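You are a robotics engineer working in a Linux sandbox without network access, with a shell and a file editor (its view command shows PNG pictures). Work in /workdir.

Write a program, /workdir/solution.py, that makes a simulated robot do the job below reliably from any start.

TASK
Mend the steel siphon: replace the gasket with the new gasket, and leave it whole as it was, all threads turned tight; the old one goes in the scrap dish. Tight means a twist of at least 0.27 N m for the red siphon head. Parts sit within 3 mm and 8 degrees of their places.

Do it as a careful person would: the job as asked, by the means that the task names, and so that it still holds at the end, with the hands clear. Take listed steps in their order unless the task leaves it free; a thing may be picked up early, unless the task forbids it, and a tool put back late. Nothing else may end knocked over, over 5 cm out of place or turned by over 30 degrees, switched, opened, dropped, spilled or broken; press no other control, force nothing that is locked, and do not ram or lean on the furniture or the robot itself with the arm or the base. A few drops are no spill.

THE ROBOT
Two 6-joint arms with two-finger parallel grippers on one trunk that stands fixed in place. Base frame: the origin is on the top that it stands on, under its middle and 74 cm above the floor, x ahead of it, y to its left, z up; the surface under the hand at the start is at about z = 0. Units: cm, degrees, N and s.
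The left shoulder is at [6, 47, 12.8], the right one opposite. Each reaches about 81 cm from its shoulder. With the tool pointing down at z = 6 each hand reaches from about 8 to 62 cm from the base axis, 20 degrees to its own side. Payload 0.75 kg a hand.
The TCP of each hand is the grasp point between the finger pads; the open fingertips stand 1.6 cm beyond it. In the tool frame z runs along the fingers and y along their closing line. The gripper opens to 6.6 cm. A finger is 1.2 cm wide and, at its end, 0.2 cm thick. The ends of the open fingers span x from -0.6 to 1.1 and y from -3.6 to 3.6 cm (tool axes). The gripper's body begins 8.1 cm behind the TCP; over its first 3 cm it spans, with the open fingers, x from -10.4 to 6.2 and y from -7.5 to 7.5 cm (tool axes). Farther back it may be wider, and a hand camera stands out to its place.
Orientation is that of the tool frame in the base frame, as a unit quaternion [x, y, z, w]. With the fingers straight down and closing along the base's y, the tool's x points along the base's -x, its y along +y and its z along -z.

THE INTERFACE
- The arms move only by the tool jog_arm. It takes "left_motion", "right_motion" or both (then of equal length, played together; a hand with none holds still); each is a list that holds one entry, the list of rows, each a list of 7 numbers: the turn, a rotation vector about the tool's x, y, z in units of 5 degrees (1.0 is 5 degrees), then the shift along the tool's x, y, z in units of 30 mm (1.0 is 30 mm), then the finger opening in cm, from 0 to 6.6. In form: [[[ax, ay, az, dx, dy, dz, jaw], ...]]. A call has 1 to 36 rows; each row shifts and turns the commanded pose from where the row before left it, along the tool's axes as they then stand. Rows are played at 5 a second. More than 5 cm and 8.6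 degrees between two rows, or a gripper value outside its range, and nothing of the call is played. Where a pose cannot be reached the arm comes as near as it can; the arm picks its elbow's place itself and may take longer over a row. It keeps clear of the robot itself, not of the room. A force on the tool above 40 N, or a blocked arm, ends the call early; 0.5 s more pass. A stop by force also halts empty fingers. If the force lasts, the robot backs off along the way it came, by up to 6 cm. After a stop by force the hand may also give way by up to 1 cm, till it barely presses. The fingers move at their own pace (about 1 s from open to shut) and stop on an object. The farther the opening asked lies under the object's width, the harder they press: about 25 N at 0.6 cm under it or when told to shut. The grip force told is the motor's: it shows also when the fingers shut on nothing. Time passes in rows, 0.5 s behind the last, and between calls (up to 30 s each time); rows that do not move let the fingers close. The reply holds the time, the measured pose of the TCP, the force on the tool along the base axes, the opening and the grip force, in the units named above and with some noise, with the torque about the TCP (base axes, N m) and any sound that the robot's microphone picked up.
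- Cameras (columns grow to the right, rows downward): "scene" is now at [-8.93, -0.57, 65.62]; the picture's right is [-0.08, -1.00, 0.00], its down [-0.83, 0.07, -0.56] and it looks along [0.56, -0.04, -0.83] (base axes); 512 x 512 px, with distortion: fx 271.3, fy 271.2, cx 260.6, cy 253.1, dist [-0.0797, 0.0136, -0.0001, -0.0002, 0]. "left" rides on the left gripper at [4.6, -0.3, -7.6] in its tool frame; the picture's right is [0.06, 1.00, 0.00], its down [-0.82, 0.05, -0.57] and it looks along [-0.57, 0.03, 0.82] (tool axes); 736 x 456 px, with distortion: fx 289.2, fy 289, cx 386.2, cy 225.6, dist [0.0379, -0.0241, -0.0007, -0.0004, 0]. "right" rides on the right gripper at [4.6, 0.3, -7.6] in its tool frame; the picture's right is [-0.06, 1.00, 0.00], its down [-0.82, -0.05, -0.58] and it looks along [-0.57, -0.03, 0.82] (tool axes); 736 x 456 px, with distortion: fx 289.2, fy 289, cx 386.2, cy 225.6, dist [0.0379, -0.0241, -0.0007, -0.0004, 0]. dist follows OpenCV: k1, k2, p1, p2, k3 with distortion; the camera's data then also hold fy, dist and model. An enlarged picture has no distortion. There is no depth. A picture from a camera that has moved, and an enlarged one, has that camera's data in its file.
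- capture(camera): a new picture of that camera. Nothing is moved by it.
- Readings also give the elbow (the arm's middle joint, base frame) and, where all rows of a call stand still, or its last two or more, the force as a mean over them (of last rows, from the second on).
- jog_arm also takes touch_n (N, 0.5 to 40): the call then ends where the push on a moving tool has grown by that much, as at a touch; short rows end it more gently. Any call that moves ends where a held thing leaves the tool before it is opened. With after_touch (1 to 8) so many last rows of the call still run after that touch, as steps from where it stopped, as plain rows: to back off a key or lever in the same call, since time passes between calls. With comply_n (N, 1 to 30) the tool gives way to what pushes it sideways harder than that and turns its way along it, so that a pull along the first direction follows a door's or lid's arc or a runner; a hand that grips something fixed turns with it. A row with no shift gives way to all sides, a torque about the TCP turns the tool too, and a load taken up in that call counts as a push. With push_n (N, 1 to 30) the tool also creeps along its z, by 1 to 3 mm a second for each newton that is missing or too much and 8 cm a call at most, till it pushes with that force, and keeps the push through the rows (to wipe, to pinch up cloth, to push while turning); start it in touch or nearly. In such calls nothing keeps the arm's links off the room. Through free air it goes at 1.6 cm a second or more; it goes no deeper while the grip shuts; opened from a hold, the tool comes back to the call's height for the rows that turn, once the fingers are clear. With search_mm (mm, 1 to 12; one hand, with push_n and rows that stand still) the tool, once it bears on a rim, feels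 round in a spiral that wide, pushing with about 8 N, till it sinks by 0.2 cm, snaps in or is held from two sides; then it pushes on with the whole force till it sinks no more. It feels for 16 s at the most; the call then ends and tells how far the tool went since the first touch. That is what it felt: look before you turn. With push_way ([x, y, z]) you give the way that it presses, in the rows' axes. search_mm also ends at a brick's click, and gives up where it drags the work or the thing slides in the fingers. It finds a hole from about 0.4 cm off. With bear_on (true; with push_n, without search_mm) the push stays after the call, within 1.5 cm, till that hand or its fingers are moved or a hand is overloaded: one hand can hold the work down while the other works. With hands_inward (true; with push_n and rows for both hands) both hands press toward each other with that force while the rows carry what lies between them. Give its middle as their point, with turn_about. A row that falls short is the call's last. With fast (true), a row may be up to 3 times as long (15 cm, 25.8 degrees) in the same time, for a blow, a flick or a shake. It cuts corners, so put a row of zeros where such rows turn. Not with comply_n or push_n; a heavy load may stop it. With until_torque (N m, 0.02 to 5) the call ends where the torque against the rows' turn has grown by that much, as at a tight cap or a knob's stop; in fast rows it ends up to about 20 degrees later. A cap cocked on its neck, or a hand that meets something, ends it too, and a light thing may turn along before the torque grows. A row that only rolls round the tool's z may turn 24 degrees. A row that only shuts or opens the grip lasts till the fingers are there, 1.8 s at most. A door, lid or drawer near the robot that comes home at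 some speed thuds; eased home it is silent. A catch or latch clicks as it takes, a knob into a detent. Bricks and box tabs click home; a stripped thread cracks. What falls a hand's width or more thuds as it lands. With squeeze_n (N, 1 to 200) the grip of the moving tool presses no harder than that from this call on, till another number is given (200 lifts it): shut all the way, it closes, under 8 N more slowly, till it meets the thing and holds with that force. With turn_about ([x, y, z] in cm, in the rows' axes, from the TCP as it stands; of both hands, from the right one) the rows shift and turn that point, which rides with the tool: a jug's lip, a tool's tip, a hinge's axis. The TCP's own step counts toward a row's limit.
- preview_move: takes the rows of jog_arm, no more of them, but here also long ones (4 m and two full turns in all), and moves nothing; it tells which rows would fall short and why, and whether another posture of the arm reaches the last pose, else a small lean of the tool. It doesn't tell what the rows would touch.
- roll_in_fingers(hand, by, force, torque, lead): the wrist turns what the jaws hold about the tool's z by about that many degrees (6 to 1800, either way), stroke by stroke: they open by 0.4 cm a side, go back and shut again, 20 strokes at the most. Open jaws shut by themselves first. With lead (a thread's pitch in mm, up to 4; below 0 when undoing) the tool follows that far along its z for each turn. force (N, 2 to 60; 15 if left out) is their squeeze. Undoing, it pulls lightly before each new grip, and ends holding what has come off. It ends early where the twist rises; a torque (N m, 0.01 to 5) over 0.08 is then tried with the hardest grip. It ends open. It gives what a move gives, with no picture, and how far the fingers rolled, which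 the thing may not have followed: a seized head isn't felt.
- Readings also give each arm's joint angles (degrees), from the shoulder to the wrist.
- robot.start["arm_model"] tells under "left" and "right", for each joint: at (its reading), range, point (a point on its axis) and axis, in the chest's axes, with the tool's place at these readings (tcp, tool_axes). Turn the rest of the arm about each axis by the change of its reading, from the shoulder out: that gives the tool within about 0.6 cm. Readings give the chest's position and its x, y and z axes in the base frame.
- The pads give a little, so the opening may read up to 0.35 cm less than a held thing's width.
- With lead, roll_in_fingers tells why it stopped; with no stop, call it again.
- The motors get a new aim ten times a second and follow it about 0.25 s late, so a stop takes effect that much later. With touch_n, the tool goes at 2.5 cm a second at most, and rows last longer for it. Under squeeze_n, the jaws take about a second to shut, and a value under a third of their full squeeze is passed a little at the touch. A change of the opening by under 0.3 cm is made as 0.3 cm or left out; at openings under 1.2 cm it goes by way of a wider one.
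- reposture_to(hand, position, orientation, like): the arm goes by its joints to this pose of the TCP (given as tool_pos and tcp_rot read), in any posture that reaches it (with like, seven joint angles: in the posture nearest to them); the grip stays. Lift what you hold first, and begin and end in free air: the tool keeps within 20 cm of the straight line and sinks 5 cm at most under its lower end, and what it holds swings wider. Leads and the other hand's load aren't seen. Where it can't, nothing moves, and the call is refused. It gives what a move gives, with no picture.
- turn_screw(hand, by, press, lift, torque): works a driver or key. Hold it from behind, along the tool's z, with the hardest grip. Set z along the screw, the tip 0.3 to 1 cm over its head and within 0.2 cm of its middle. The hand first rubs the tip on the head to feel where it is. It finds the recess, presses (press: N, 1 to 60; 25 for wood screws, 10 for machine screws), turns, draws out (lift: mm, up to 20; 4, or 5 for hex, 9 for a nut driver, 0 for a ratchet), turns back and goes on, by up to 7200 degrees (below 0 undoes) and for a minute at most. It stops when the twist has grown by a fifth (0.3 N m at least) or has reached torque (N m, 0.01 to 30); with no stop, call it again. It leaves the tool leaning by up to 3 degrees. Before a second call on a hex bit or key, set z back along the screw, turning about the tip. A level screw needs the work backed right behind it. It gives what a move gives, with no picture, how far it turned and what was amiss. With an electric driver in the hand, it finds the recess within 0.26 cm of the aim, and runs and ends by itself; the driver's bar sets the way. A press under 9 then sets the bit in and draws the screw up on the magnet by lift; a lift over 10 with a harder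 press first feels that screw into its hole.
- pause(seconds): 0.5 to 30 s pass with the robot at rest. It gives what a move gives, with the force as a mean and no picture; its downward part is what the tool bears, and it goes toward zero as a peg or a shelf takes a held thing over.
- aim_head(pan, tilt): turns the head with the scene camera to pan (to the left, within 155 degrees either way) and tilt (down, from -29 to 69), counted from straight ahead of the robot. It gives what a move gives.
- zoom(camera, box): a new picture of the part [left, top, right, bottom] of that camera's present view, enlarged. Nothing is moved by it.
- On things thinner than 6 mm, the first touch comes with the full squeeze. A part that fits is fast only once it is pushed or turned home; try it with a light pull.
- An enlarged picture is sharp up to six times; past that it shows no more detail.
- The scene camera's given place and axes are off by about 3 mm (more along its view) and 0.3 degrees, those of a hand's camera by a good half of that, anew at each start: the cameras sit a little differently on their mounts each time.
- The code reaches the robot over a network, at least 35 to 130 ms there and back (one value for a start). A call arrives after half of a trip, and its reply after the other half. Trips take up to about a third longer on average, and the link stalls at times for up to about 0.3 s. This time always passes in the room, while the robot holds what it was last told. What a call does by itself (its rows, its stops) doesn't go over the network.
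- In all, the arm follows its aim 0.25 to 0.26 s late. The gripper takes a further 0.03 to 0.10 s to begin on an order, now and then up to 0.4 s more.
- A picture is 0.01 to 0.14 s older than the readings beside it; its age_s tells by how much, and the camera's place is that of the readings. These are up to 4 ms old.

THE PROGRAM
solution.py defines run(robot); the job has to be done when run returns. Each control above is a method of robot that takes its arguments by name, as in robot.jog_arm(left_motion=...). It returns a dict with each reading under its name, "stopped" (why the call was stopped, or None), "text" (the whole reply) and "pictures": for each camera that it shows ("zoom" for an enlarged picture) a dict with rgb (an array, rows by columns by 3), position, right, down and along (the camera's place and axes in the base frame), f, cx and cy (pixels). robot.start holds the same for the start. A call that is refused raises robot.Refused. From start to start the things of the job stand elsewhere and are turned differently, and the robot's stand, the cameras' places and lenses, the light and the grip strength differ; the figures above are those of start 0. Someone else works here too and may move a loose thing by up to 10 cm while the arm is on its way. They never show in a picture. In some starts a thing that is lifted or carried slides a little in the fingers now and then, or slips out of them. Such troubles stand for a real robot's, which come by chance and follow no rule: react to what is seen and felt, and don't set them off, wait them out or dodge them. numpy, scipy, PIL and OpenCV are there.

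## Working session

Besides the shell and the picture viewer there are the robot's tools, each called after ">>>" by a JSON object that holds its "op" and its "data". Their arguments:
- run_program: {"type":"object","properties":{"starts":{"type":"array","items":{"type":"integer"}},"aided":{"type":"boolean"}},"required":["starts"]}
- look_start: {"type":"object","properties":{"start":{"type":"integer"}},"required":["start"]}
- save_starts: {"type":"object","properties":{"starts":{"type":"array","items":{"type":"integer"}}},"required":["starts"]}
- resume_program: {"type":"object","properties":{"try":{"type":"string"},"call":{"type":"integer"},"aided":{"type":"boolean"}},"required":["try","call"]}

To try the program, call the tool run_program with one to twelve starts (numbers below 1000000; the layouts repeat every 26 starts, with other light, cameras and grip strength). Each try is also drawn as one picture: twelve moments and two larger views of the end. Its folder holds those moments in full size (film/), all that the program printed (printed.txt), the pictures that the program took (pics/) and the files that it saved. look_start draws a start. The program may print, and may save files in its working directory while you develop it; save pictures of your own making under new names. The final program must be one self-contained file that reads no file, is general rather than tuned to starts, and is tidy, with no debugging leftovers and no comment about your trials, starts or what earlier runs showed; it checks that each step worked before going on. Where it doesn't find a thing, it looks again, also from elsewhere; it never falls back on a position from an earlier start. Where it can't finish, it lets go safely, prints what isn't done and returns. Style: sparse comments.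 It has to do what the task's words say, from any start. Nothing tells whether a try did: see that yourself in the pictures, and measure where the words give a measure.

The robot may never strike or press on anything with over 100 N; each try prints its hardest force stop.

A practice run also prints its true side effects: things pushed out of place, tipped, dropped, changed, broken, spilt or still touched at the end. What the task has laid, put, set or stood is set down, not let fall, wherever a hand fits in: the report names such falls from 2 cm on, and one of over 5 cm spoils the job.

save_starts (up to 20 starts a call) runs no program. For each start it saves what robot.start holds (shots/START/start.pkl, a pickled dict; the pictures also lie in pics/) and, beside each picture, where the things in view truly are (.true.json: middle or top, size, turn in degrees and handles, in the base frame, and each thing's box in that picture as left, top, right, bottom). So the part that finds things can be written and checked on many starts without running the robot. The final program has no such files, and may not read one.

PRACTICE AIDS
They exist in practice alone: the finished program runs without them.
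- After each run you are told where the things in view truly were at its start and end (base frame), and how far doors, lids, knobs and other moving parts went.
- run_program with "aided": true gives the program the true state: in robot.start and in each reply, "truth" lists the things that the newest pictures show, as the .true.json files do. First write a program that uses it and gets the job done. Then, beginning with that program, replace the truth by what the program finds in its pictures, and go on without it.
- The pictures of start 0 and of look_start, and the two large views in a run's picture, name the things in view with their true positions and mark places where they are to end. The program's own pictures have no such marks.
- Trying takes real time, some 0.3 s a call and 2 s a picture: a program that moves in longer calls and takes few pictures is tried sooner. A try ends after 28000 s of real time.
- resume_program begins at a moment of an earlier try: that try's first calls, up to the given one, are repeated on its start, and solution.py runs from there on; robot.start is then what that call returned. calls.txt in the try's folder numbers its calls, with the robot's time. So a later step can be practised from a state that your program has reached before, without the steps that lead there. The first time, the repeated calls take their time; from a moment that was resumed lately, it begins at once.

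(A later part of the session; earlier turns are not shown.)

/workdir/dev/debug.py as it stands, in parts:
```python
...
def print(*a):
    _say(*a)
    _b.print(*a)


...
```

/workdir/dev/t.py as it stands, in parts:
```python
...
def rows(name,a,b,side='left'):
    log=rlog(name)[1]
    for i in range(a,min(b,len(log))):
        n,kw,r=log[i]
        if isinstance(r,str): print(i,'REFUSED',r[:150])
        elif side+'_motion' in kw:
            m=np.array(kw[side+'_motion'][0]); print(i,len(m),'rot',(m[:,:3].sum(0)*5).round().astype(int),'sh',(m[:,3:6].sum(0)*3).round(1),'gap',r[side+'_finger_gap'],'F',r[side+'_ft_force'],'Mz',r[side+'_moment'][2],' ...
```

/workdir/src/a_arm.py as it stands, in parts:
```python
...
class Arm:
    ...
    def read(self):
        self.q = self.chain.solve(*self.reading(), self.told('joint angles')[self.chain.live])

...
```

```bash
cd /workdir; cat src/b_vis.py src/c_shapes.py
```

```text
# Weights of red, green and blue that make each material bright; at a border the earlier material is sought.
TINTS = {'brass': (0.5, 2.0, -2.5), 'white': (0, 0, 2.0), 'red': (1.5, -1.5, 0), 'black': (-0.5, -0.5, -0.5),
         'hole': (-0.7, -0.7, -0.7), 'wood': (2.5, 0, -2.5), 'blue': (-1.5, 0, 1.5), 'grey': (-0.6, -0.6, -0.6),
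         'light': (0.33, 0.34, 0.33)}


class View:
    """A picture with its camera; the rows of R are right, down and along."""

    def __init__(self, picture):
        self.rgb = np.asarray(picture['rgb'])[..., :3]
        self.p = np.array(picture['position'], float)
        self.R = Rotation.from_matrix(np.array([picture[k] for k in ('right', 'down', 'along')], float)).as_matrix()
        self.f = np.array([picture['f'], picture.get('fy', picture['f'])], float)
        self.c = np.array([picture['cx'], picture['cy']], float) - 0.5
        self.dist = np.array(picture.get('dist', np.zeros(5)), float)
        self.size = np.array(self.rgb.shape[1::-1])
        self.smooth = cv2.GaussianBlur(self.rgb.astype(np.float32), (0, 0), 0.8)
        few = self.smooth[::4, ::4].reshape(-1, 3)
        self.level = max(float(np.percentile(few.max(1), 85)), 40.0)
        self.table = np.median(few[few.max(1) > 0.7 * few.max(1).mean()], axis=0) + 1
        self.channels, self.arm, self.q, self.cover = {}, None, None, None

    def moved(self, p, R):
        view = copy(self)
        view.p, view.R = p, R
        return view

    def shifted(self, x):
        return self.moved(self.p + x[:3], self.R @ turn(x[3:6]).T)

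    def seen_from(self, p, R):
        return self.moved((self.p - p) @ R, self.R @ R)

    def carried(self, p, R):
        return self.moved(p + R @ self.p, self.R @ R.T)

    def project(self, points):
        c = (np.asarray(points, float) - self.p) @ self.R.T
        z = np.maximum(c[..., 2], 1e-3)
        x, y = c[..., 0] / z, c[..., 1] / z
        k1, k2, p1, p2, k3 = self.dist
        r2 = np.minimum(x * x + y * y, 3.0)
        g = 1 + r2 * (k1 + r2 * (k2 + r2 * k3))
        u = x * g + 2 * p1 * x * y + p2 * (r2 + 2 * x * x)
        v = y * g + p1 * (r2 + 2 * y * y) + 2 * p2 * x * y
        return np.stack([u, v], -1) * self.f + self.c

    def rays(self, uv):
        K = np.array([[self.f[0], 0, self.c[0]], [0, self.f[1], self.c[1]], [0, 0, 1]])
        flat = cv2.undistortPoints(np.asarray(uv, float).reshape(-1, 1, 2), K, self.dist).reshape(-1, 2)
        d = np.column_stack([flat, np.ones(len(flat))]) @ self.R
        return d / np.linalg.norm(d, axis=1, keepdims=True)

    def box(self, point, radius):
        """The part of the picture to enlarge for a look at what lies within `radius` of a point."""
        half = self.size * np.clip(radius * self.f[1] / norm(point - self.p) / self.size[1], 1 / 12, 0.5)
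        middle = np.clip(self.project(point), half, self.size - half)
        return [int(round(c)) for c in (*(middle - half), *(middle + half))]

    def channel(self, stuff):
        if stuff not in self.channels:
            self.channels[stuff] = self.smooth @ np.array(TINTS[stuff], np.float32) / self.level
        return self.channels[stuff]

    def sample(self, stuff, uv):
        flat = np.asarray(uv, np.float32).reshape(-1, uv.shape[-2], 2)
        values = cv2.remap(self.channel(stuff), flat[..., 0], flat[..., 1], cv2.INTER_LINEAR, borderMode=cv2.BORDER_REPLICATE)
        return values.reshape(uv.shape[:-1])

    def shows(self, uv):
        """Which pixels lie in the picture and are not covered by the camera's own fingers."""
        inside = np.all((uv >= 3) & (uv <= self.size - 4), axis=-1)
        if self.cover and inside.any():
            inside[inside] = stuff_at(*self.cover, uv[inside])[0] == ''
        return inside

    def mask(self, stuff):
        r, g, b = np.moveaxis(self.smooth / self.table, 2, 0)
        return {'red': (g < 0.52 * r) & (r > 0.2),
                'blue': (b > 1.4 * r) & (b > 0.25),
                'wood': (b < 0.78 * r) & (g > 0.6 * r) & (g < 0.93 * r) & (r > 0.35),
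                'grey': (g > 0.22) & (g < 0.68) & (r > 0.98 * g) & (r < 1.25 * g) & (b > 0.68 * g) & (b < 1.02 * g),
                'black': np.maximum(r, b) < 0.33}[stuff]

    def blobs(self, stuff, height, least, most):
        """The middles of the patches of a colour whose area (in square cm) fits a thing at that height."""
        mask = self.mask(stuff).astype(np.uint8)
        for operation in (cv2.MORPH_CLOSE, cv2.MORPH_OPEN):
            mask = cv2.morphologyEx(mask, operation, np.ones((3, 3), np.uint8))
        _, _, stats, middles = cv2.connectedComponentsWithStats(mask)
        found = []
        for pixels, d in zip(stats[1:, 4], self.rays(middles)[1:]):
            far = (height - self.p[2]) / min(d[2], -1e-6)
            if 0 < far < 130 and least < pixels * (d @ self.R[2]) ** 3 * far ** 2 / self.f.prod() < most:
                found.append(self.p + far * d)
        return found


class Lathe:
    """A turned shape: (radius, height, material of the piece that starts there), bottom to top."""

    def __init__(self, *profile):
        self.rz = np.array([p[:2] for p in profile], float)
        self.stuff = [p[2] for p in profile[:-1]]
        self.middle = UP * self.rz[:, 1].mean()

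    def points(self, s):
        i = s[:, 0].astype(int)
        r, z = (self.rz[i] + s[:, 1:2] * (self.rz[i + 1] - self.rz[i])).T
        return np.column_stack([r * np.cos(s[:, 2]), r * np.sin(s[:, 2]), z])

    def surface(self):
        return self.points(np.array([(i, t, a) for i, (start, end) in enumerate(zip(self.rz, self.rz[1:]))
                                     for t in np.arange(0, 1, 2 / norm(end - start))
                                     for a in np.arange(0, 6.2, 1.5 / max(start[0], end[0], 1))]))

    def borders(self, eye, step):
        """Places (piece, fraction, angle) on rims and flanks, and a neighbour of each along its line."""
        places, beside = [], []
        distance, bearing = max(np.hypot(*eye[:2]), 1e-6), np.arctan2(eye[1], eye[0])
        for i, ((r0, z0), (r1, z1)) in enumerate(zip(self.rz, self.rz[1:])):
            if r0 > 0:
                a = np.linspace(0, 2 * np.pi, int(np.clip(2 * np.pi * r0 / step, 16, 90)), endpoint=False)
                places.append(np.column_stack([0 * a + i, 0 * a, a]))
                beside.append(places[-1] + [0, 0, 0.01])
            cosine = (r0 - (r1 - r0) / (z1 - z0) * (z0 - eye[2])) / distance if z1 != z0 else 1
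            if abs(cosine) < 1:
                n = int(np.clip(np.hypot(r1 - r0, z1 - z0) / step, 1, 40))
                t = (np.arange(n) + 0.5) / n
                for side in (-1, 1):
                    places.append(np.column_stack([0 * t + i, t, 0 * t + bearing + side * np.arccos(cosine)]))
                    beside.append(places[-1] + [0, 0.01, 0])
        return np.vstack(places), np.vstack(beside)

    def cast(self, o, d):
        """The distance to the first hit of each ray, and the piece that it hits."""
        best, piece = np.full(len(d), np.inf), np.zeros(len(d), int)
        with np.errstate(all='ignore'):
            for i, ((r0, z0), (r1, z1)) in enumerate(zip(self.rz, self.rz[1:])):
                if z1 == z0:
                    t = (z0 - o[2]) / d[:, 2]
                    r = np.hypot(o[0] + t * d[:, 0], o[1] + t * d[:, 1])
                    hits = [(t, (r - r0) * (r - r1) <= 0)]
                else:
                    k = (r1 - r0) / (z1 - z0)
                    r = r0 + k * (o[2] - z0)
                    a = d[:, 0] ** 2 + d[:, 1] ** 2 - (k * d[:, 2]) ** 2
                    b = d[:, :2] @ o[:2] - k * r * d[:, 2]
                    root = np.sqrt(b * b - a * (o[:2] @ o[:2] - r * r))
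                    hits = [(t, (o[2] + t * d[:, 2] - z0) * (o[2] + t * d[:, 2] - z1) <= 0)
                            for t in ((-b - root) / a, (-b + root) / a)]
                for t, within in hits:
                    nearer = within & (t > 0) & (t < best)
                    best[nearer], piece[nearer] = t[nearer], i
        return best, piece


class Hull:
    """A convex shape of one material around the corners of some blocks (xs, ys, zs)."""

    def __init__(self, stuff, *blocks, hollow=False):
        self.hollow = hollow
        self.corners = np.array([(x, y, z) for xs, ys, zs in blocks for x in xs for y in ys for z in zs], float)
        self.stuff, self.hull, self.middle = [stuff], ConvexHull(self.corners), self.corners.mean(0)

    def points(self, s):
        a, b = self.corners[s[:, 0].astype(int)], self.corners[s[:, 2].astype(int)]
        return a + s[:, 1:2] * (b - a)

    def edges(self, between, step):
        """Places (corner, fraction, corner) along the edges between a face and those of its neighbours that are marked."""
        places = []
        for i, k in zip(*np.nonzero(between)):
            a, b = np.delete(self.hull.simplices[i], k)
            n = int(np.clip(norm(self.corners[a] - self.corners[b]) / step, 1, 20))
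            places += [(a, t, b) for t in (np.arange(n) + 0.5) / n]
        return np.array(places).reshape(-1, 3)

    def surface(self):
        normals = self.hull.equations[:, :3] @ [1, 2.3, 4.9]
        return np.vstack([self.corners, self.points(self.edges(normals[:, None] > normals[self.hull.neighbors] + 1e-6, 1.5))])

    def distance(self, points):
        """At most the distance from the nearest of the points."""
        return (points @ self.hull.equations[:, :3].T + self.hull.equations[:, 3]).max(1).min()

    def borders(self, eye, step):
        """Places on the silhouette, and a neighbour of each along its line."""
        facing = self.hull.equations @ np.append(eye, 1) > 0
        places = self.edges(facing[:, None] & ~facing[self.hull.neighbors], step)
        return places, places + [0, 0.01, 0]

    def cast(self, o, d):
        slope = d @ self.hull.equations[:, :3].T
        with np.errstate(all='ignore'):
            t = -(self.hull.equations @ np.append(o, 1)) / slope
        near, far = np.where(slope < 0, t, -np.inf).max(1), np.where(slope >= 0, t, np.inf).min(1)
        return np.where((near > 0) & (near <= far), far if self.hollow else near, np.inf), np.zeros(len(d), int)


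def stuff_at(view, bodies, uv):
    """The material that each pixel should show, and how far off it is. A body is (shape, place, axes)."""
    d = view.rays(uv)
    stuff, best = np.full(len(d), '', object), np.full(len(d), np.inf)
    for shape, p, axes in bodies:
        back = np.linalg.inv(axes)
        t, piece = shape.cast(back @ (view.p - p), d @ back.T)
        nearer = t < best
        stuff[nearer], best[nearer] = np.array(shape.stuff, object)[piece[nearer]], t[nearer]
    return stuff, best


class Outline:
    """The borders between materials that a view should show of some bodies, and where it does show them."""

    def __init__(self, view, bodies):
        found = []
        for k, (shape, p, axes) in enumerate(bodies):
            if set(shape.stuff) == {'vague'}:
                continue
            eye = np.linalg.solve(axes, view.p - p)
            places, beside = shape.borders(eye, 7 * norm(eye - shape.middle) / view.f[0])
            local = shape.points(places)
            world = local @ axes.T + p
            uv = view.project(world)
            keep = view.shows(uv) & ((world - view.p) @ view.R[2] > 1)
            if not keep.any():
                continue
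            local, world, uv = local[keep], world[keep], uv[keep]
            n = (view.project(shape.points(beside[keep]) @ axes.T + p) - uv)[:, ::-1] * [1, -1]
            n /= np.linalg.norm(n, axis=1, keepdims=True) + 1e-12
            (a, far_a), (b, far_b) = stuff_at(view, bodies, uv - 0.25 * n), stuff_at(view, bodies, uv + 0.25 * n)
            in_front = np.minimum(far_a, far_b) > np.linalg.norm(world - view.p, axis=1) - 0.6
            for i in np.nonzero((a != b) & (a != 'vague') & (b != 'vague') & in_front)[0]:
                stuff = next((s for s in TINTS if s in (a[i], b[i])), None)
                if stuff:
                    found.append((k, local[i], uv[i], n[i] if a[i] == stuff else -n[i], stuff, '' in (a[i], b[i])))
        nothing = np.zeros(0, int), np.zeros((0, 3)), np.zeros((0, 2)), np.zeros((0, 2)), (), ()
        self.body, self.local, self.uv, self.normal, self.stuff, self.outer = map(np.array, zip(*found) if found else nothing)
        self.view, self.wanted = view, self.body

    def keep(self, which):
        for name in ('body', 'local', 'uv', 'normal', 'stuff', 'outer'):
            setattr(self, name, getattr(self, name)[which])
        return self

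    def brightness(self, uv):
        """Samples each border's own channel at its row of pixels."""
        values = np.zeros(uv.shape[:2])
        for stuff in set(self.stuff):
            values[self.stuff == stuff] = self.view.sample(stuff, uv[self.stuff == stuff])
        return values

    def contrast(self, inside, outside):
        """Grey may be lighter than what lies behind it, or darker."""
        return np.where((self.stuff == 'grey')[:, None], abs(inside - outside), inside - outside)

    def best_shift(self, reach):
        """The shift in the picture that lays the whole outline on the strongest edges, and their strength."""
        step = max(reach / 20, 1.0)
        shifts = np.mgrid[-20:21, -20:21].reshape(2, -1).T * step
        uv, across = self.uv[:, None] + shifts, (1.5 + step) * self.normal[:, None]
        drop = np.clip(self.contrast(self.brightness(uv - across), self.brightness(uv + across)), -0.1, 0.3).mean(0)
        best = np.argmax(drop * (1 - 0.15 * (shifts ** 2).sum(1) / (20 * step) ** 2))
        return shifts[best], drop[best]

    def seek(self, reach):
        """Moves each border to the nearest strong edge across it, and drops those that have none."""
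        if not len(self.body):
            return self
        t = np.arange(-reach - 2, reach + 2.01, 0.5)
        lines = self.uv[:, None] + t[:, None] * self.normal[:, None]
        along = self.normal[:, None, ::-1] * [1, -1]
        level = sum(self.brightness(lines + k * along) for k in (-1.5, 0, 1.5)) / 3
        drop, t = self.contrast(level[:, :-4], level[:, 4:]), t[3:-3]
        peak = (drop[:, 1:-1] >= drop[:, :-2]) & (drop[:, 1:-1] >= drop[:, 2:])
        j = np.argmax(np.where(peak, np.minimum(drop[:, 1:-1], 0.3), 0) * np.exp(-0.5 * (t / reach) ** 2), axis=1)
        i = np.arange(len(j))
        before, top, after = drop[i, j], drop[i, j + 1], drop[i, j + 2]
        fine = 0.25 * np.clip((before - after) / np.minimum(before - 2 * top + after, -1e-6), -1, 1)
        self.uv = self.uv + self.normal * (t[j] + fine)[:, None]
        behind_robot = self.outer & ~np.isin(self.stuff, ('black', 'grey')) & (self.view.sample('light', self.uv + 2.5 * self.normal) < 0.25)
        self.wanted = self.body[~behind_robot]
        return self.keep((top > 0.06) & peak[i, j] & ~behind_robot & self.view.shows(self.uv))

    def world(self, bodies):
        points = np.zeros_like(self.local)
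        for k, (_, p, axes) in enumerate(bodies):
            points[self.body == k] = self.local[self.body == k] @ axes.T + p
        return points

    def errors(self, view, bodies):
        return ((view.project(self.world(bodies)) - self.uv) * self.normal).sum(1)


def likeliest(errors, x, spread, noise, outlier):
    """Robust least squares; `spread` is how far each number is expected to lie from zero."""
    free = np.nonzero(spread)[0]
    x = x.copy()
    for _ in range(3):
        r = errors(x)
        J = np.column_stack([(errors(x + d) - r) / 1e-3 for d in 1e-3 * np.diag(spread)[free]])
        w = 1 / (noise ** 2 * (1 + (r / outlier) ** 2))
        x[free] -= spread[free] * np.linalg.solve(J.T @ (w[:, None] * J) + np.eye(len(free)), J.T @ (w * r) + x[free] / spread[free])
    return x


def rough_fit(model, spread, groups, reach):
    """A first x, from sliding each group of bodies over each picture by up to `reach` cm."""
    x, marks = np.zeros(len(spread)), []
    for k, (view, bodies) in enumerate(model(x)):
        whole = Outline(view, bodies)
        for group in groups:
            outline = copy(whole).keep(np.isin(whole.body, group))
            if len(outline.uv) >= 8:
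                middle = outline.world(bodies).mean(0)
                shift, strength = outline.best_shift(reach * view.f[0] / norm(middle - view.p))
                if strength > 0.08:
                    marks.append((k, outline, view.project(middle) + shift))

    def errors(x):
        scenes = model(x)
        return np.concatenate([scenes[k][0].project(o.world(scenes[k][1]).mean(0)) - uv for k, o, uv in marks])

    for outlier in (30, 10, 4) if marks else ():
        x = likeliest(errors, x, spread, 2.0, outlier)
    return x


def fit(model, spread, reaches=(12, 8, 5, 3), x=None):
    """Fits x so that the outlines of model(x) = [(view, bodies), ...] lie on the pictures' edges.

    Gives x and, for each body, how many places of its outline agree and how many were looked for.
    """
    spread = np.asarray(spread, float)
    x = np.zeros(len(spread)) if x is None else x
    outlines = []

    def errors(x):
        return np.concatenate([o.errors(*scene) for o, scene in zip(outlines, model(x))])

    for reach in reaches:
        outlines = [Outline(*scene).seek(reach) for scene in model(x)]
        x = likeliest(errors, x, spread, max(0.9, reach / 4), max(0.6, reach / 5))
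    agreeing = np.concatenate([o.body for o in outlines])[np.abs(errors(x)) < 1.5]
    wanted, count = np.concatenate([o.wanted for o in outlines]), max(len(bodies) for _, bodies in model(x))
    return x, np.bincount(agreeing, minlength=count), np.bincount(wanted, minlength=count)


def gasket_shape(stuff):
    return Lathe((0, 0, stuff), (1.08, 0, stuff), (1.25, 0.7, stuff), (1.85, 0.7, stuff), (1.85, 1.6, stuff),
                 (0.66, 1.6, 'hole'), (0.55, 1.45, 'hole'), (0.55, 0.1, 'hole'), (0, 0.1))


BOTTLE = [Lathe((0, 0, 'black'), (5.5, 0, 'black'), (5.5, 1.33, 'black'), (5.22, 1.5, 'steel'), (5.22, 12.3, 'steel'),
                (4.9, 13.6, 'steel'), (4.0, 14.8, 'steel'), (2.6, 16.0, 'steel'), (1.85, 16.6, 'steel'),
                (1.85, 18.5, 'steel'), (1.3, 18.5, 'black'), (1.3, 15, 'black'), (0, 15))]
HEAD = [Lathe((2.1, 0, 'vague'), (2.6, 0, 'red'), (2.6, 3.0, 'red'), (1.8, 4.4, 'red'), (1.8, 7.0, 'red'),
              (1.4, 7.4, 'red'), (0, 7.4)),
        Hull('grey', ([1.17], [-0.7, 0.7], [7.0, 7.55]), ([5.94], [-0.7, 0.7], [5.9, 6.22])),
        Hull('steel', ([-1.7, -4.6], [-0.52, 0.52], [5.07, 5.43]), ([-1.7, -4.6], [-0.2, 0.2], [4.78, 5.72])),
        Hull('vague', ([-4.6], [-0.6, 0.6], [4.5, 5.9]), ([-5.8], [-0.6, 0.6], [5.6]), ([-7.1], [-0.6, 0.6], [3, 4.4]))]
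TUBE = [Lathe((0, -15, 'white'), (0.5, -15, 'white'), (0.5, 0, 'white'), (1.8, 0, 'white'), (1.8, 0.9, 'white'),
              (1.02, 0.9, 'brass'), (1.02, 2.2, 'brass'), (0.75, 2.2, 'vague'), (0.8, 4.4, 'vague'), (0, 4.4))]
STAND = [Lathe((0, 0, 'wood'), (4.45, 0, 'wood'), (4.45, 1.2, 'wood'), (1.5, 1.2, 'wood'), (1.5, 7.5, 'wood'), (0, 7.5))]
DISH = [Hull('blue', ([-6.5, 6.5], [-4.1, 4.1], [2.5]), ([-5.6, 5.6], [-5, 5], [2.5]),
             ([-6.25, 6.25], [-3.85, 3.85], [0]), ([-5.35, 5.35], [-4.75, 4.75], [0]), hollow=True)]
MAST = [Lathe((0, 0, 'vague'), (5.1, 0, 'vague'), (5.1, 5.5, 'vague'), (4.2, 6, 'vague'), (3.5, 10.5, 'vague'), (0, 10.5)),
        Hull('vague', ([-2.5, 2.3], [-2, 2], [9]), ([-18, -8], [-2.2, 2.2], [33]))]
ARM_BASE = Lathe((0, 0, 'vague'), (11, 0, 'vague'), (11, 2.5, 'vague'), (6.5, 2.5, 'vague'), (6.5, 18, 'vague'), (0, 18))

# A finger in the tool's frame, with its pad at y = 0, and the blocks of the gripper's body.
FINGER_TIP = Hull('black', ([-0.18, 0.80], [0, 0.2], [1.67]), ([-0.80, 1.84], [0, 0.65], [-2]))
FINGER_ROOT = Hull('vague', ([-1.0, 2.05], [-0.1, 0.95], [-1.7]), ([-2, 4], [-0.1, 5], [-6]))
FINGER_BULK = Hull('vague', ([-0.35, 0.95], [-0.12, 0.4], [1.85]), ([-0.95, 2.1], [-0.12, 1.2], [-2]),
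                   ([-2.8, 3.2], [-0.12, 3.2], [-5]), ([-3, 3], [-0.12, 4.2], [-7.4]))
GRIPPER = [Hull('vague', block) for block in (([-2.8, 2.8], [-7.5, 7.5], [-10.7, -8.1]), ([0, 6.2], [-1.5, 1.5], [-9.6, -7.3]),
                                              ([-11.3, -3], [-2.3, 2.3], [-14.6, -10.7]), ([-3.3, 3.3], [-3.3, 3.3], [-23, -10.7]))]
LINK = Hull('vague', ([-3.2, 3.2], [-3.2, 3.2], [0, 32]))

RIM, SEAT, FLANGE, HEAD_TIGHT, HEAD_LOOSE = 18.5, 17.8, 19.4, 17.27, 18.17  # heights on the bottle
LABEL = 100  # degrees of the bottle's girth
DISH_FLOOR = 0.4
PITCH, THREAD = 0.3, 1080  # cm a turn, and degrees from tight to free


def fingers(gap, shape):
    return [(shape, np.array([0, side * gap / 2, 0]), np.diag([1.0, side, 1.0])) for side in (-1, 1)]


def surface(bodies):
    """Points on the surfaces of some bodies."""
    return np.vstack([shape.surface() @ axes.T + p for shape, p, axes in bodies])


class Thing:
    """A thing with its pose on the table, on another thing or in a hand."""

    def __init__(self, name, shapes, patch=None, yaws=(0,), width=0.0):
        self.name, self.shapes, self.patch, self.yaws, self.width = name, shapes, patch, yaws, width
        self.on, self.p, self.R, self.squash = None, None, EYE, EYE
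        self.round = len(yaws) == 1

    def frame(self, changes=()):
        """Its pose in the base frame, with `changes` made to it and to what carries it."""
        p, R = self.p, self.R
        if self in changes:
            p, R = p + changes[self][:3], turn(changes[self][3:]) @ R
        if self.on is None:
            return p, R
        origin, axes = self.on.frame(changes)
        return origin + axes @ p, axes @ R

    def adopt(self, change):
        self.p, self.R = self.p + change[:3], turn(change[3:]) @ self.R

    def bodies(self, changes=()):
        p, R = self.frame(changes)
        return [(shape, p, R @ self.squash) for shape in self.shapes]

    def put(self, on, p, yaw=0.0):
        self.on, self.p, self.R, self.squash = on, np.array(p, float), turn(UP * yaw), EYE

    def play(self, distance):
        """How far its place and turn on the table may be off, in cm and degrees."""
        return distance, distance, 0, 0, 0, 0 if self.round else 15 * distance

    @property
    def at(self):
        return self.frame()[0]

    @property
    def yaw(self):
        return heading(self.frame()[1][:, 0])
```

```bash
cd /workdir; cat dev/ecc.py; cat dev/t.py; cat dev/mocks.sh; ls; ls tries | tail -30
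```

```text
"""sideways give of the hand in each long stroke -> eccentricity along tool x"""
exec(open('/workdir/dev/t.py').read())
import re
for d in sorted(glob.glob(f'/workdir/runs/{sys.argv[1]}_*')):
    st,log=rlog(d.split('/')[-1]); txt=open(d+'/debug.txt').read(); out=[]
    P=lambda i:(np.array(log[i][2]['left_tool_pos']),Rotation.from_quat(log[i][2]['left_tcp_rot']).as_matrix())
    for m in re.finditer(r'label (-?\d+) undone (-?\d+) (\d+) shut head',txt):
        n=int(m[3]); k=n
        while log[k][1].get('left_motion') and log[k][1]['left_motion'][0][0][6]==0 and k<n+6: k+=1
        (p0,R0),(p1,R1)=P(n),P(k-2)
        th=turn_of(R1@R0.T)[2]
        rot=sum(np.array(log[i][1]['left_motion'][0])[:,2].sum()*5 for i in range(n+1,k-1))
        if abs(rot)<150 or int(m[2])<50: continue
        t=toward(heading(p0-[6,47,0])+90); lever=(R0[:,0]-R1[:,0])@t
        out.append(f'{(p1-p0)@t/lever:+.2f}'.replace('0.','.')+('' if rot<0 else 't'))
    L=[int(x)%360 for x in re.findall(r'label (-?\d+)',txt[:txt.find('STEP lifting')])]
    print(d.split('/')[-1][2:].replace('_start','/'),f'drift {L[-1]-L[0]:2d}',*out)
import json,pickle,glob,sys,time
for _f in sorted(glob.glob('/workdir/src/[a-z]_*.py')): exec(compile(open(_f).read(),_f,'exec'))
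from PIL import Image
np.set_printoptions(precision=2,suppress=True,linewidth=200)
def load(f):
    f=f.rsplit('.',1)[0] if f.endswith(('.png','.json')) else f
    d=json.load(open(f+'.json')); d['rgb']=np.array(Image.open(f+'.png').convert('RGB')); return View(d)
def truth(s):
    return {t['name']:{'centre':t.get('top'),**t} for t in json.load(open(f'/workdir/shots/{s}/pics/000_scene.true.json'))['things']}
def draw(v,bodies,s=2,reach=None,box=None):
    o=Outline(v,bodies)
    im=cv2.resize(v.rgb,None,fx=s,fy=s,interpolation=cv2.INTER_CUBIC)
    for u in (o.uv+0.5)*s-0.5: cv2.circle(im,(int(round(u[0])),int(round(u[1]))),1,(0,255,0),-1)
    if reach:
        for u in (o.seek(reach).uv+0.5)*s-0.5: cv2.circle(im,(int(round(u[0])),int(round(u[1]))),1,(255,0,255),-1)
    if box is not None: im=im[max(0,int(box[1]*s)):int(box[3]*s),max(0,int(box[0]*s)):int(box[2]*s)]
    return im
def grid(ims,out='/workdir/pics/m.png',cols=2):
    W=max(i.shape[1] for i in ims);H=max(i.shape[0] for i in ims)
    M=np.zeros((H*((len(ims)+cols-1)//cols),W*cols,3),np.uint8)
    for j,i in enumerate(ims): M[H*(j//cols):H*(j//cols)+i.shape[0],W*(j%cols):W*(j%cols)+i.shape[1]]=i
    Image.fromarray(M).save(out)
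def logged(run):
    return pickle.load(open(glob.glob(f'/workdir/runs/{run:03d}_*/log.pkl')[0],'rb'))
def pic(log,i):
    return View(list(log[i][2]['pictures'].values())[0])
class Replay:
    """a robot whose state can be set to a moment of a log"""
    Refused=KeyError
    def __init__(s,run): s.start,s.log=logged(run); s.i=0
    def capture(s,**k):
        d={}
        for n,kw,r in s.log[:s.i+1]:
            if not isinstance(r,str): d.update(r)
        return d
    zoom=capture
def dots(im,v,P,s=1,col=(0,255,255)):
    P=P[(P-v.p)@v.R[2]>1]
    for u in (v.project(P)+0.5)*s-0.5:
        if abs(u).max()<5000: cv2.circle(im,(int(round(u[0])),int(round(u[1]))),1,col,-1)
    return im
def replay(run,upto,src=None):
    """runs the run's own solution on its log up to a call; gives the job and the placed views of its gauges"""
    import types,os,io,contextlib
    d=glob.glob(f'/workdir/runs/{run:03d}_*')[0]; text=open(d+'/solution.py').read().split('import time as _time')[0]
    ns={}; exec(text,ns); st,log=logged(run); got={}
    class Stop(BaseException): pass
    class Rb:
        start=st; Refused=KeyError; n=0
        def __getattr__(s,name):
            def call(**k):
                if s.n>=min(upto,len(log)): raise Stop
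                assert log[s.n][0]==name,(s.n,name,log[s.n][0]); s.n+=1; r=log[s.n-1][2]
                if isinstance(r,str): raise KeyError(r)
                return r
            return call
    rb=Rb(); G=ns['World'].gauge; keep={}
    def g(self,views,sought,*a,**k):
        import copy as C
        keep['job']=self; n=rb.n
        snap=lambda: ({t.name:(t.on,None if t.p is None else t.p.copy(),t.R.copy(),t.squash) for t in self.things},[(x.offsets.copy(),x.q.copy(),x.gauged_at,x.held,x.aim) for x in self.arms],dict(self.link.state))
        got[n]=dict(views=views,sought=sought,args=(a,k),before=snap())
        try: return G(self,views,sought,*a,**k)
        finally: got[n]['after']=snap(); got[n]['placed']=[v.arm.placed(v) if v.arm else v for v in views]
    ns['World'].gauge=g
    with contextlib.suppress(Stop,ns['Miss']),contextlib.redirect_stdout(io.StringIO()): ns['run'](rb)
    ns['World'].gauge=G
    return keep['job'],got,ns
def restore(job,snap):
    for t in job.things: t.on,t.p,t.R,t.squash=snap[0][t.name]
    for a,s in zip(job.arms,snap[1]): a.offsets,a.q,a.gauged_at,a.held,a.aim=s
    job.link.state=dict(snap[2])
def rlog(name): return pickle.load(open(f'/workdir/runs/{name}/log.pkl','rb'))
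def rows(name,a,b,side='left'):
    log=rlog(name)[1]
    for i in range(a,min(b,len(log))):
        n,kw,r=log[i]
        if isinstance(r,str): print(i,'REFUSED',r[:150])
        elif side+'_motion' in kw:
            m=np.array(kw[side+'_motion'][0]); print(i,len(m),'rot',(m[:,:3].sum(0)*5).round().astype(int),'sh',(m[:,3:6].sum(0)*3).round(1),'gap',r[side+'_finger_gap'],'F',r[side+'_ft_force'],'Mz',r[side+'_moment'][2],'p',r[side+'_tool_pos'],'STOP'*bool(r['stopped']))
cd /workdir; export OMP_NUM_THREADS=1
for s in 0 3 5; do python3 dev/mock.py $s 2>&1 | tail -2 | cut -c1-200 & done; wait; for k in 1 2 3 4; do python3 dev/mock.py $k ${1:-0.1} $k 2>&1 | tail -2 | cut -c1-200 & done; wait
__pycache__
build.sh
dev
last.sh
mk.sh
mont.py
pics
runs
shots
solution.py
src
start0ls: cannot access 'tries': No such file or directory
```

```bash
cd /workdir; export OMP_NUM_THREADS=1; python3 dev/ecc.py 032; grep -n -A40 'STEP putting the dip' runs/032_start41/debug.txt | cut -c1-230 | head -70
```

```text
2/30 drift  9 +.13 +.11 +.07 +.13 +.01 +.11t +.16t +.21t +.17t +.24t
2/32 drift 11 +.00 -.00 +.14 +.21 +.27 +.07t +.12t +.07t +.05t +.09t
2/33 drift  7 -.01 -.06 -.01 +.09 +.03 +.00t -.02t +.05t -.05t -.08t
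2/34 drift  1 +.06 +.14 +.07 +.11 +.00 +.05t +.04t +.16t +.11t +.11t
2/35 drift  7 +.43 +.32 +.25 +.42 +.51 +.16t +.00t +.13t +.08t +.16t
2/36 drift  5 +.10 +.08 +.19 +.07 +.13 -.02t +.01t +.04t +.04t +.05t
2/37 drift  2 -.05 -.20 -.17 -.02 -.08 +.07t -.14t +.03t +.00t +.07t
2/38 drift  0 -.29 -.18 -.12 -.20 -.28 +.16t +.11t +.35t +.13t +.04t
2/39 drift 33 +.26 +.17 +.37 +.49 +.49 +.03t +.04t +.04t +.01t +.04t
2/40 drift  3 +.22 +.28 +.24 +.22 +.34 +.04t +.02t +.02t +.04t +.09t
2/41 drift  0 -.10 -.08 -.08 -.11 -.07 +.08t +.22t +.07t +.06t +.07t
2/42 drift  2 +.23 +.19 +.28 +.21 +.23 -.06t +.05t -.02t +.03t +.05t
62:344 STEP putting the dip tube back 494 01:19:24
63-355 gauge 0.64 bottle[-.09 -.13 0 0 0 0] right[0 .01 -.03 -.04 .07 -.07] dip[-.03 0 .03 0 .27 .37] new[0 0 -.05 0 0 0]
64-362 gauge 0.69 bottle[.05 .01 0 0 0 0] right[0 .11 .06 .11 .10 -.26] dip[-.01 .02 .01 0 -.03 -.61] new[0 0 .03 0 0 0]
65-366 gauge 0.67 bottle[-.03 .01 0 0 0 0] right[-.02 .06 .02 .12 .08 .01] dip[.01 0 -.01 0 -.01 0] new[0 0 .03 0 0 0]
66-While putting the dip tube back: the dip tube missed the hole.
67:373 STEP putting the dip tube back 528 01:20:59
68-381 gauge 0.65 bottle[.07 .07 0 0 0 0] right[-.12 .19 -.03 .49 .03 -.56] dip[-.03 0 .03 0 -.05 .03] new[0 0 -.04 0 0 0]
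69-388 gauge 0.71 bottle[-.01 0 0 0 0 0] right[-.02 0 -.02 -.04 -.11 .15] dip[.01 0 0 0 .08 -.03] new[0 -.01 -.04 0 0 0]
70-391 gauge 0.69 bottle[.03 -.02 0 0 0 0] right[0 0 -.02 .05 -.01 -.01] dip[0 0 0 0 -.05 .03] new[0 .01 -.03 0 0 0]
71-While putting the dip tube back: the dip tube missed the hole.
72:398 STEP putting the dip tube back 551 01:22:10
73-406 gauge 0.63 bottle[.06 .05 0 0 0 0] right[-.16 .15 -.20 .12 -.34 -.13] dip[0 0 0 0 .33 .02] new[.01 0 -.03 0 0 0]
74-413 gauge 0.7 bottle[-.01 -.03 0 0 0 0] right[.02 -.01 -.03 -.09 -.04 -.02] dip[-.01 0 .02 0 .02 -.06] new[.01 .01 .01 0 0 0]
75-While putting the dip tube back: the dip tube missed the hole.
76:420 STEP putting the dip tube back 572 01:23:00
77-426 gauge 0.62 bottle[-.01 .03 0 0 0 0] right[.09 0 -.12 -.28 .09 .30] dip[.03 0 -.04 0 .26 -.07] new[.01 0 .07 0 0 0]
78-433 gauge 0.65 bottle[-.02 -.03 0 0 0 0] right[0 .01 -.01 0 .07 .08] dip[-.02 -.01 .02 0 -.13 .11] new[0 0 .01 0 0 0]
79-440 gauge 0.69 bottle[.03 .02 0 0 0 0] right[.01 0 0 -.01 .01 -.01] dip[0 .01 0 0 .06 -.08] new[0 0 .01 0 0 0]
80-456 gauge 0.82 bottle[.06 .01 0 0 0 0] right[.14 -.07 -.26 -.48 .54 .48] dip[.05 -.01 -.12 0 0 0]
81-456 STEP putting the head on 608 01:24:44
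82-label -179 467 gauge 0.97 bottle[0 0 0 0 0 0] head[.11 .17 0 0 0 .98] left[.19 -.44 .28 -.19 -.26 -.06]
83-471 gauge 0.96 bottle[0 0 0 0 0 0] head[.03 .01 0 0 0 -.10] left[0 .02 .03 -.01 -.08 -.03]
84-477 shut head 5.13 32.6 err [.02 .01 -.01] [.01 .07 .02]
85-488 gauge 0.86 bottle[.01 -.02 0 0 0 0] left[-.32 -.01 .58 .01 -.56 .59] right[-.09 -.01 .33 .70 -.33 -.18] head[.02 0 -.13 .20 -.04 .42] dip[.05 -.01 .03 0 0 0]
86-496 gauge 0.87 bottle[-.01 .05 0 0 0 0] left[-.04 -.03 .01 0 .08 .11] right[-.02 -.02 .05 .12 -.01 -.01] head[-.01 0 0 .04 -.08 -.04] dip[.01 .01 0 0 0 0]
87-502 gauge* 0.73 bottle[-.02 -.04 0 0 0 0] left[-.02 .04 -.06 .24 -.01 -.38] right[.04 .03 .04 .05 .02 -.12] head[0 0 .01 .02 .07 -.02] dip[-.01 .01 -.01 0 0 0]
88-515 STEP tightening the head 699 01:27:18
89-526 gauge 0.99 bottle[-.13 .09 0 0 0 0] left[.02 -.08 -.11 -.09 .36 -.05] head[0 0 -.07 0 0 -.02]
90-530 gauge 1.0 bottle[.01 .06 0 0 0 0] left[.01 0 -.01 -.08 .06 0] head[0 0 -.01 0 0 -.02]
91-label -179 undone 1006 538 shut head 5.02 32.8 err [.04 -.02 -.07] [.01 .06 -.06]
92-941:0.19 876:0.19 827:0.17 552 gauge 1.0 bottle[-.02 -.03 0 0 0 0] left[0 -.01 0 .07 .09 -.04] head[0 0 -.01 0 0 -.16]
93-label -180 undone 827 560 shut head 4.96 33.2 err [.04 .07 .01] [.17 .12 .04]
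94-762:0.18 697:0.15 648:0.20 575 gauge 0.99 bottle[.06 .04 0 0 0 0] left[.01 -.03 -.02 -.06 .03 0] head[0 0 -.03 0 0 .21]
95-label -180 undone 648 581 shut head 4.99 33.1 err [.04 .01 .02] [.01 .07 0]
96-583:0.17 518:0.17 468:0.15 592 gauge 1.0 bottle[-.08 .03 0 0 0 0] left[0 0 0 .09 .05 -.05] head[0 0 -.01 0 0 -.07]
97-label -179 undone 467 598 shut head 4.99 32.9 err [.04 -.03 0] [.02 .07 -.01]
98-402:0.15 337:0.16 287:0.14 609 gauge 1.0 bottle[0 .03 0 0 0 0] left[0 -.01 -.01 -.09 .06 .03] head[0 0 -.01 0 0 .20]
99-label -180 undone 288 616 shut head 4.96 33.1 err [.04 0 .03] [.02 .08 .02]
100-223:0.19 158:0.18 108:0.14 631 gauge 1.0 bottle[-.04 .01 0 0 0 0] left[0 0 0 .06 -.01 -.02] head[0 0 0 0 0 .04]
101-label -180 undone 108 639 shut head 4.96 33.4 err [.06 -.02 .02] [.06 .07 .01]
102-43:0.18 35:0.12 29:0.14 23:0.22 17:0.36 13:0.44 9:0.50 5:0.59 1:0.62 -3:0.67 658 gauge 0.99 bottle[.11 -.06 0 0 0 0] left[.01 -.05 -.07 .10 -.30 .07] head[0 0 .04 0 0 .06]
103-label -182 undone -1 662 STEP putting the old gasket in the dish 924 01:33:38
104-664 plan right [11.47  3.01  2.35] [ 84.  36.  76.  -0.  68. -66.] tilt 0 0.4s
105-665 plan right [11.47  3.01  2.35] [ 84.  36.  76.  -0.  68. -66.] tilt 0 0.4s
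106-674 gauge 0.81 bottle[-.13 -.05 0 0 0 0] old[.01 .04 0 0 0 0] right[-.21 -.27 -.19 -.13 .06 -.35]
107-680 gauge 0.79 bottle[-.02 .12 0 0 0 0] old[-.06 .14 0 0 0 0] right[-.01 -.04 -.02 .19 -.11 .13]
108-686 shut old gasket 3.1 13.8 err [-.02 .06 -.03] [-.01 -.04 -.11]
109-687 plan right [ 14.33 -15.67   2.63] [ 75.   7. 123.   0.  50.  60.] tilt 0 0.1s
110-694 gauge 0.97 bottle[0 0 0 0 0 0] right[.12 .11 -.29 -.72 1.20 .15] old[-.09 0 .09 -.84 -5.85 0]
111-694 gauge 0.96 bottle[0 0 0 0 0 0] scrap[-.01 0 0 0 0 0] right[0 0 0 .03 .01 0]
112-The gasket is replaced, the head is tight and the old gasket is in the dish.
```

```bash
cd /workdir; cat dev/debug.py dev/harness.py dev/record.py | cut -c1-220
```

```text
import time as _time, builtins as _b
_out = open('debug.txt', 'w')
_say = lambda *a, **k: _b.print(*a, **k, file=_out, flush=True)


def print(*a):
    _say(*a)
    _b.print(*a)


np.set_printoptions(precision=2, suppress=True, linewidth=250)
_N = lambda w: len(w.link.robot.log)
_gauge, _plan, _shut, _turn = World.gauge, World.plan, Job.shut, Job.turn_head
_match = World.match
_last = {}
_f = lambda c: '[' + ' '.join(f'{x:.2f}'.replace('0.', '.', int(abs(x) < 0.995)) if abs(x) > 0.005 else '0' for x in c) + ']'


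def _m(self, *a):
    r = _match(self, *a)
    _last['n'] = _last.get('n', 0) + 1
    if r[1] > _last.get('r', (0, -1))[1]:
        _last['r'] = r
    return r


def _g(self, views, sought, *a, **k):
    ok = 'FAIL'
    _last.clear()
    try:
        _gauge(self, views, sought, *a, **k)
        ok = ''
    finally:
        ch, ag = _last['r']
        nm = lambda o: getattr(o, 'name', getattr(o, 'side', 'scene')).split()[0]
        _say(_N(self), 'gauge' + '*' * (_last['n'] > 1) + ok, round(float(ag), 2), *[nm(o) + _f(c) for o, c in ch.items() if o in sought or o in self.arms or o is self.bottle])
        ims = []
        for v in views:
            placed = v.arm.placed(v) if v.arm else v.shifted(ch[v])
            bodies = [b for t in self.known() for b in t.bodies()] + [b for arm in self.arms if arm is not v.arm for b in arm.bodies(arm.q + arm.offsets, arm.gap)]
            im = np.ascontiguousarray(v.rgb).copy()
            for u in Outline(placed, bodies).uv:
                cv2.circle(im, (int(round(u[0] * 16)), int(round(u[1] * 16))), 14, (0, 255, 0), -1, shift=4)
            ims.append(cv2.resize(im, None, fx=456 / im.shape[0], fy=456 / im.shape[0]))
        cv2.imwrite(f'g{_N(self):04d}{ok}.jpg', np.hstack(ims)[..., ::-1])


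def _p(self, arm, poses, *a, **k):
    t = _time.process_time()
    try:
        q = _plan(self, arm, poses, *a, **k)
    except Miss:
        _say(_N(self), 'noplan', arm.side, poses[0][0])
        raise
    if len(poses) > 1:
        _say(_N(self), 'plan', arm.side, arm.chain.pose(q)[0], q.round(), 'tilt', round(np.degrees(np.arccos(-arm.chain.pose(q)[1][2, 2] * .999999))), f'{_time.process_time() - t:.1f}s')
    return q


def _s(arm, thing, *a):
    e = arm.at - arm.goal[0]
    _shut(arm, thing, *a)
    _say(len(arm.link.robot.log), 'shut', thing.name, arm.gap, arm.told('gripper_force'), 'err', _f(e), _f(arm.at - arm.goal[0]))


def _t(self, d):
    _turn(self, d)
    a = self.left
    if abs(d) > 66 or d > 0:
        _say(_N(self), 'turn', round(d), 'undone', round(self.undone), 'M', a.told('moment')[2], 'err', _f(a.at - a.goal[0]), a.gap)
    else:
        _say(f'{self.undone:.0f}:{a.twist():.2f}', end=' ')


_label, _steps = World.label_heading, Job.steps


def _l(self):
    h = _label(self)
    _say(f'label {h:.0f}', end=' ')
    return h


def _st(self):
    def wrapped(name, f):
        def g():
            _say(_N(self), 'STEP', name, round(self.link.state['clock']), _time.strftime('%H:%M:%S'))
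            f()
        return name, g
    return [wrapped(*s) for s in _steps(self)]


_gh = Job.gauge_head


def _h(self, way):
    r = _gh(self, way)
    _say(f'undone {self.undone:.0f}', end=' ')
    return r


Job.gauge_head = _h
_wig = Arm.wiggle


def _w(self, d):
    _wig(self, d)
    _say(f'w[{self.told("ft_force")[2]:.0f} {self.lag():.2f}]', end=' ')


Arm.wiggle = _w
World.label_heading, Job.steps = _l, _st


World.match, World.gauge, World.plan, Job.shut, Job.turn_head = _m, _g, _p, staticmethod(_s), _t


import pickle as _pickle
_run = run


class _Dev:
    def __init__(self, robot):
        self.robot, self.Refused, self.log, self.old = robot, robot.Refused, [], []
        self.start = robot.start
        if RESUME:
            self.start, old = _pickle.load(open(f'/workdir/runs/{RESUME[0]}/log.pkl', 'rb'))
            self.old = old[:RESUME[1]]

    def count(self):
        return len(self.log)

    def __getattr__(self, name):
        def call(**kw):
            n = len(self.log)
            if n < len(self.old):
                assert self.old[n][0] == name, (n, self.old[n][0], name)
                r = self.old[n][2]
                if n == len(self.old) - 1:
                    print('---- live from here')
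            else:
                try:
                    r = getattr(self.robot, name)(**kw)
                except self.Refused as e:
                    r = e.args[0]
            self.log.append((name, kw, r))
            if isinstance(r, str):
                raise self.Refused(r)
            return r
        return call


def run(robot):
    d = _Dev(robot)
    try:
        _run(d)
    finally:
        _pickle.dump(_GAUGES, open('gauges.pkl', 'wb'))
        _pickle.dump((d.start, d.log), open('log.pkl', 'wb'))


_GAUGES = []
_picture0, _gauge0 = Link.picture, World.gauge


def _pic(self, *a):
    v = _picture0(self, *a)
    v.n = self.robot.count() - 1
    return v


def _rec(self, views, sought, *a, **k):
    nm = lambda o: None if o is None else getattr(o, 'name', None) or o.side
    r = dict(n=self.link.robot.count(), args=(a, k), sought={t.name: s for t, s in sought.items()},
             views=[(v.n, v.p, v.R, v.q, nm(v.arm), v.arm and v.arm.gap) for v in views],
             things={t.name: (nm(t.on), t.p, t.R, t.squash) for t in self.things},
             arms=[(x.offsets, x.q, x.gauged_at, nm(x.held), x.aim, x.camera.p, x.camera.R) for x in self.arms],
             state={k: v for k, v in self.link.state.items() if k not in ('pictures', 'text')}, ok=False)
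    _GAUGES.append(r)
    _gauge0(self, views, sought, *a, **k)
    r.update(ok=True, after={t.name: t.frame() for t in self.known()})


Link.picture, World.gauge = _pic, _rec
```

```bash
cd /workdir; export OMP_NUM_THREADS=1; cat > /tmp/a.py <<'E'
exec(open('/workdir/dev/t.py').read())
rows('032_start41',362,375,'right'); print()
rows('032_start41',410,421,'right'); print()
rows('032_start41',438,456,'right')
E
python3 /tmp/a.py; cat dev/g.py; ls runs/032_start41 | head -80 | tr '\n' ' '
```

```text
362 1 rot [0 1 0] sh [ 0.7  0.2 -0.3] gap 3.42 F [-0.8, -0.4, -4.5] Mz -0.03 p [25.58, 9.19, 36.11] 
363 1 rot [0 0 0] sh [-0.2  0.   0.1] gap 3.42 F [-1.0, -1.5, -5.5] Mz -0.06 p [25.51, 9.15, 36.15] 
366 4 rot [0 0 0] sh [-1.1 -0.3  0.2] gap 3.42 F [4.7, 8.4, 1.8] Mz 0.06 p [25.46, 9.17, 35.36] 
367 4 rot [0 0 0] sh [-1.   0.1  0.4] gap 3.42 F [4.8, 6.6, 3.4] Mz 0.03 p [25.51, 9.18, 35.2] 
368 7 rot [ 0 -1  0] sh [ 2.5  0.2 -0.3] gap 3.42 F [-3.5, -8.5, -5.2] Mz -0.04 p [25.4, 9.15, 37.54] 
371 1 rot [0 0 0] sh [0. 0. 0.] gap 3.42 F [-4.4, -6.6, -4.6] Mz -0.02 p [25.39, 9.17, 37.57] 
374 1 rot [0 0 0] sh [0.2 0.4 0.1] gap 3.42 F [-5.2, -7.4, -4.9] Mz -0.03 p [25.31, 9.26, 37.74] 

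410 1 rot [0 0 0] sh [ 0. -0. -0.] gap 3.42 F [6.0, 10.2, 1.5] Mz 0.03 p [25.42, 9.26, 36.09] 
413 4 rot [0 0 0] sh [-0.7  0.1  0.1] gap 3.42 F [5.3, 8.3, 2.6] Mz 0.04 p [25.3, 9.24, 35.45] 
414 4 rot [0 0 0] sh [-0.9  0.1  0.3] gap 3.42 F [4.6, 7.5, 4.0] Mz 0.06 p [25.33, 9.21, 35.3] 
415 7 rot [ 0 -1  0] sh [ 2.5  0.2 -0.3] gap 3.42 F [-5.7, -9.1, -4.9] Mz -0.04 p [25.34, 9.2, 37.67] 
418 1 rot [0 0 0] sh [0. 0. 0.] gap 3.42 F [-4.4, -7.1, -4.3] Mz -0.04 p [25.34, 9.22, 37.7] 

440 4 rot [ 0 -1  1] sh [-1.6  0.2  0.6] gap 3.42 F [3.2, 5.0, 2.5] Mz 0.09 p [25.45, 9.2, 35.17] 
441 4 rot [0 0 0] sh [-0.8  0.1  0.3] gap 3.42 F [-1.2, 0.6, 1.2] Mz -0.11 p [25.42, 9.14, 34.81] 
442 6 rot [0 0 0] sh [-1.9  0.1  0.7] gap 3.42 F [0.3, 0.5, 2.5] Mz 0.1 p [25.53, 9.2, 33.14] 
443 18 rot [0 0 0] sh [-11.    0.2   2.9] gap 3.42 F [0.1, 0.9, 2.8] Mz -0.08 p [25.73, 9.29, 21.69] 
444 1 rot [0 0 0] sh [-0.2  0.   0. ] gap 3.42 F [0.0, 1.1, 2.3] Mz -0.1 p [25.74, 9.28, 21.56] 
445 1 rot [0 0 0] sh [-0.2  0.   0. ] gap 3.42 F [-0.4, 0.5, 2.6] Mz -0.03 p [25.77, 9.27, 21.31] 
446 1 rot [0 0 0] sh [-0.2  0.   0. ] gap 3.42 F [0.5, 1.0, 3.3] Mz -0.09 p [25.74, 9.27, 21.19] 
447 1 rot [0 0 0] sh [-0.2  0.   0. ] gap 3.42 F [-0.3, 0.9, 2.9] Mz -0.07 p [25.74, 9.29, 21.0] 
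448 1 rot [0 0 0] sh [-0.2  0.   0. ] gap 3.42 F [0.8, 0.6, 1.8] Mz 0.05 p [25.75, 9.28, 20.78] 
449 1 rot [0 0 0] sh [-0.2  0.   0. ] gap 3.42 F [-0.3, 1.9, 2.6] Mz -0.05 p [25.75, 9.24, 20.66] 
450 1 rot [0 0 0] sh [-0.2  0.   0. ] gap 3.42 F [-0.9, 0.2, 3.9] Mz -0.1 p [25.76, 9.24, 20.65] 
451 1 rot [0 0 0] sh [-0.2  0.   0. ] gap 3.42 F [-0.8, -0.2, 4.7] Mz -0.04 p [25.77, 9.27, 20.64] 
452 1 rot [ 0  1 -1] sh [ 2.   0.  -0.5] gap 3.42 F [-0.2, 2.6, -4.5] Mz 0.06 p [25.77, 9.26, 20.66] 
453 2 rot [0 0 0] sh [0. 0. 0.] gap 6.61 F [0.5, 0.7, -3.2] Mz -0.12 p [25.74, 9.24, 20.66] 
454 5 rot [ 0 -1  0] sh [-0.7 -0.2 -6. ] gap 6.61 F [3.6, 6.6, -1.1] Mz -0.15 p [26.42, 3.58, 22.02] 
"""offline gauge tests: G(name) -> records; job_at(name, rec) -> job, views, sought"""
exec(open('/workdir/dev/t.py').read())
_cache={}
def G(name):
    if name not in _cache:
        _cache.clear(); _cache[name]=(pickle.load(open(f'/workdir/runs/{name}/gauges.pkl','rb')),*rlog(name))
    return _cache[name][0]
def job_at(name,r):
    G(name); _,st,log=_cache[name]
    class Rb: start=st; Refused=KeyError
    j=Job(Rb()); j.link.state.update(r['state']); by={t.name:t for t in j.things}; by.update({a.side:a for a in j.arms}); by[None]=None
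    for t in j.things:
        on,t.p,t.R,t.squash=r['things'][t.name]; t.on=by[on]
    for a,s in zip(j.arms,r['arms']):
        a.offsets,a.q,a.gauged_at,h,a.aim,cp,cR=s; a.held=by[h]; a.camera=a.camera.moved(cp,cR)
    views=[]
    for n,p,R,q,side,gap in r['views']:
        v=pic(log,n).moved(p,R)
        if side: v.arm,v.q,v.cover=by[side],q,(copy(v),fingers(gap,FINGER_BULK))
        views.append(v)
    return j,views,{by[k]:s for k,s in r['sought'].items()}
def spreads_of(j,views,sought):
    sp={t:t.play(STEADY) for t in j.known() if t.on is None}
    sp.update({t.on:t.on.doubt() for t in sought if t.on in j.arms})
    for v in views: sp[v.arm or v]=v.arm.doubt() if v.arm else SCENE
    return {**sp,**sought}
def overlay(j,views,ch,s=1):
    ims=[]
    for v in views:
        pl=v.arm.placed(v,ch.get(v.arm,0)) if v.arm else v.shifted(ch[v])
        b=[x for t in j.known() for x in t.bodies(ch)]+[x for a in j.arms if a is not v.arm for x in a.bodies(a.q+a.offsets,a.gap)]
        ims.append(draw(pl,b,s,3))
    return ims
calls.txt debug.txt film film.png g0014.jpg g0021.jpg g0036.jpg g0056.jpg g0077.jpg g0097.jpg g0118.jpg g0137.jpg g0157.jpg g0178.jpg g0201.jpg g0205.jpg g0215.jpg g0226.jpg g0232.jpg g0260.jpg g0282.jpg g0288.jpg g0304.jpg g0311.jpg g0327.jpg g0344.jpg g0355.jpg g0362.jpg g0366.jpg g0381.jpg g0388.jpg g0391.jpg g0406.jpg g0413.jpg g0426.jpg g0433.jpg g0440.jpg g0456.jpg g0467.jpg g0471.jpg g0488.jpg g0496.jpg g0502.jpg g0526.jpg g0530.jpg g0552.jpg g0575.jpg g0592.jpg g0609.jpg g0631.jpg g0658.jpg g0674.jpg g0680.jpg g0694.jpg gauges.pkl log.pkl pics printed.txt solution.py 
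```

View /workdir/runs/032_start41/g0366.jpg

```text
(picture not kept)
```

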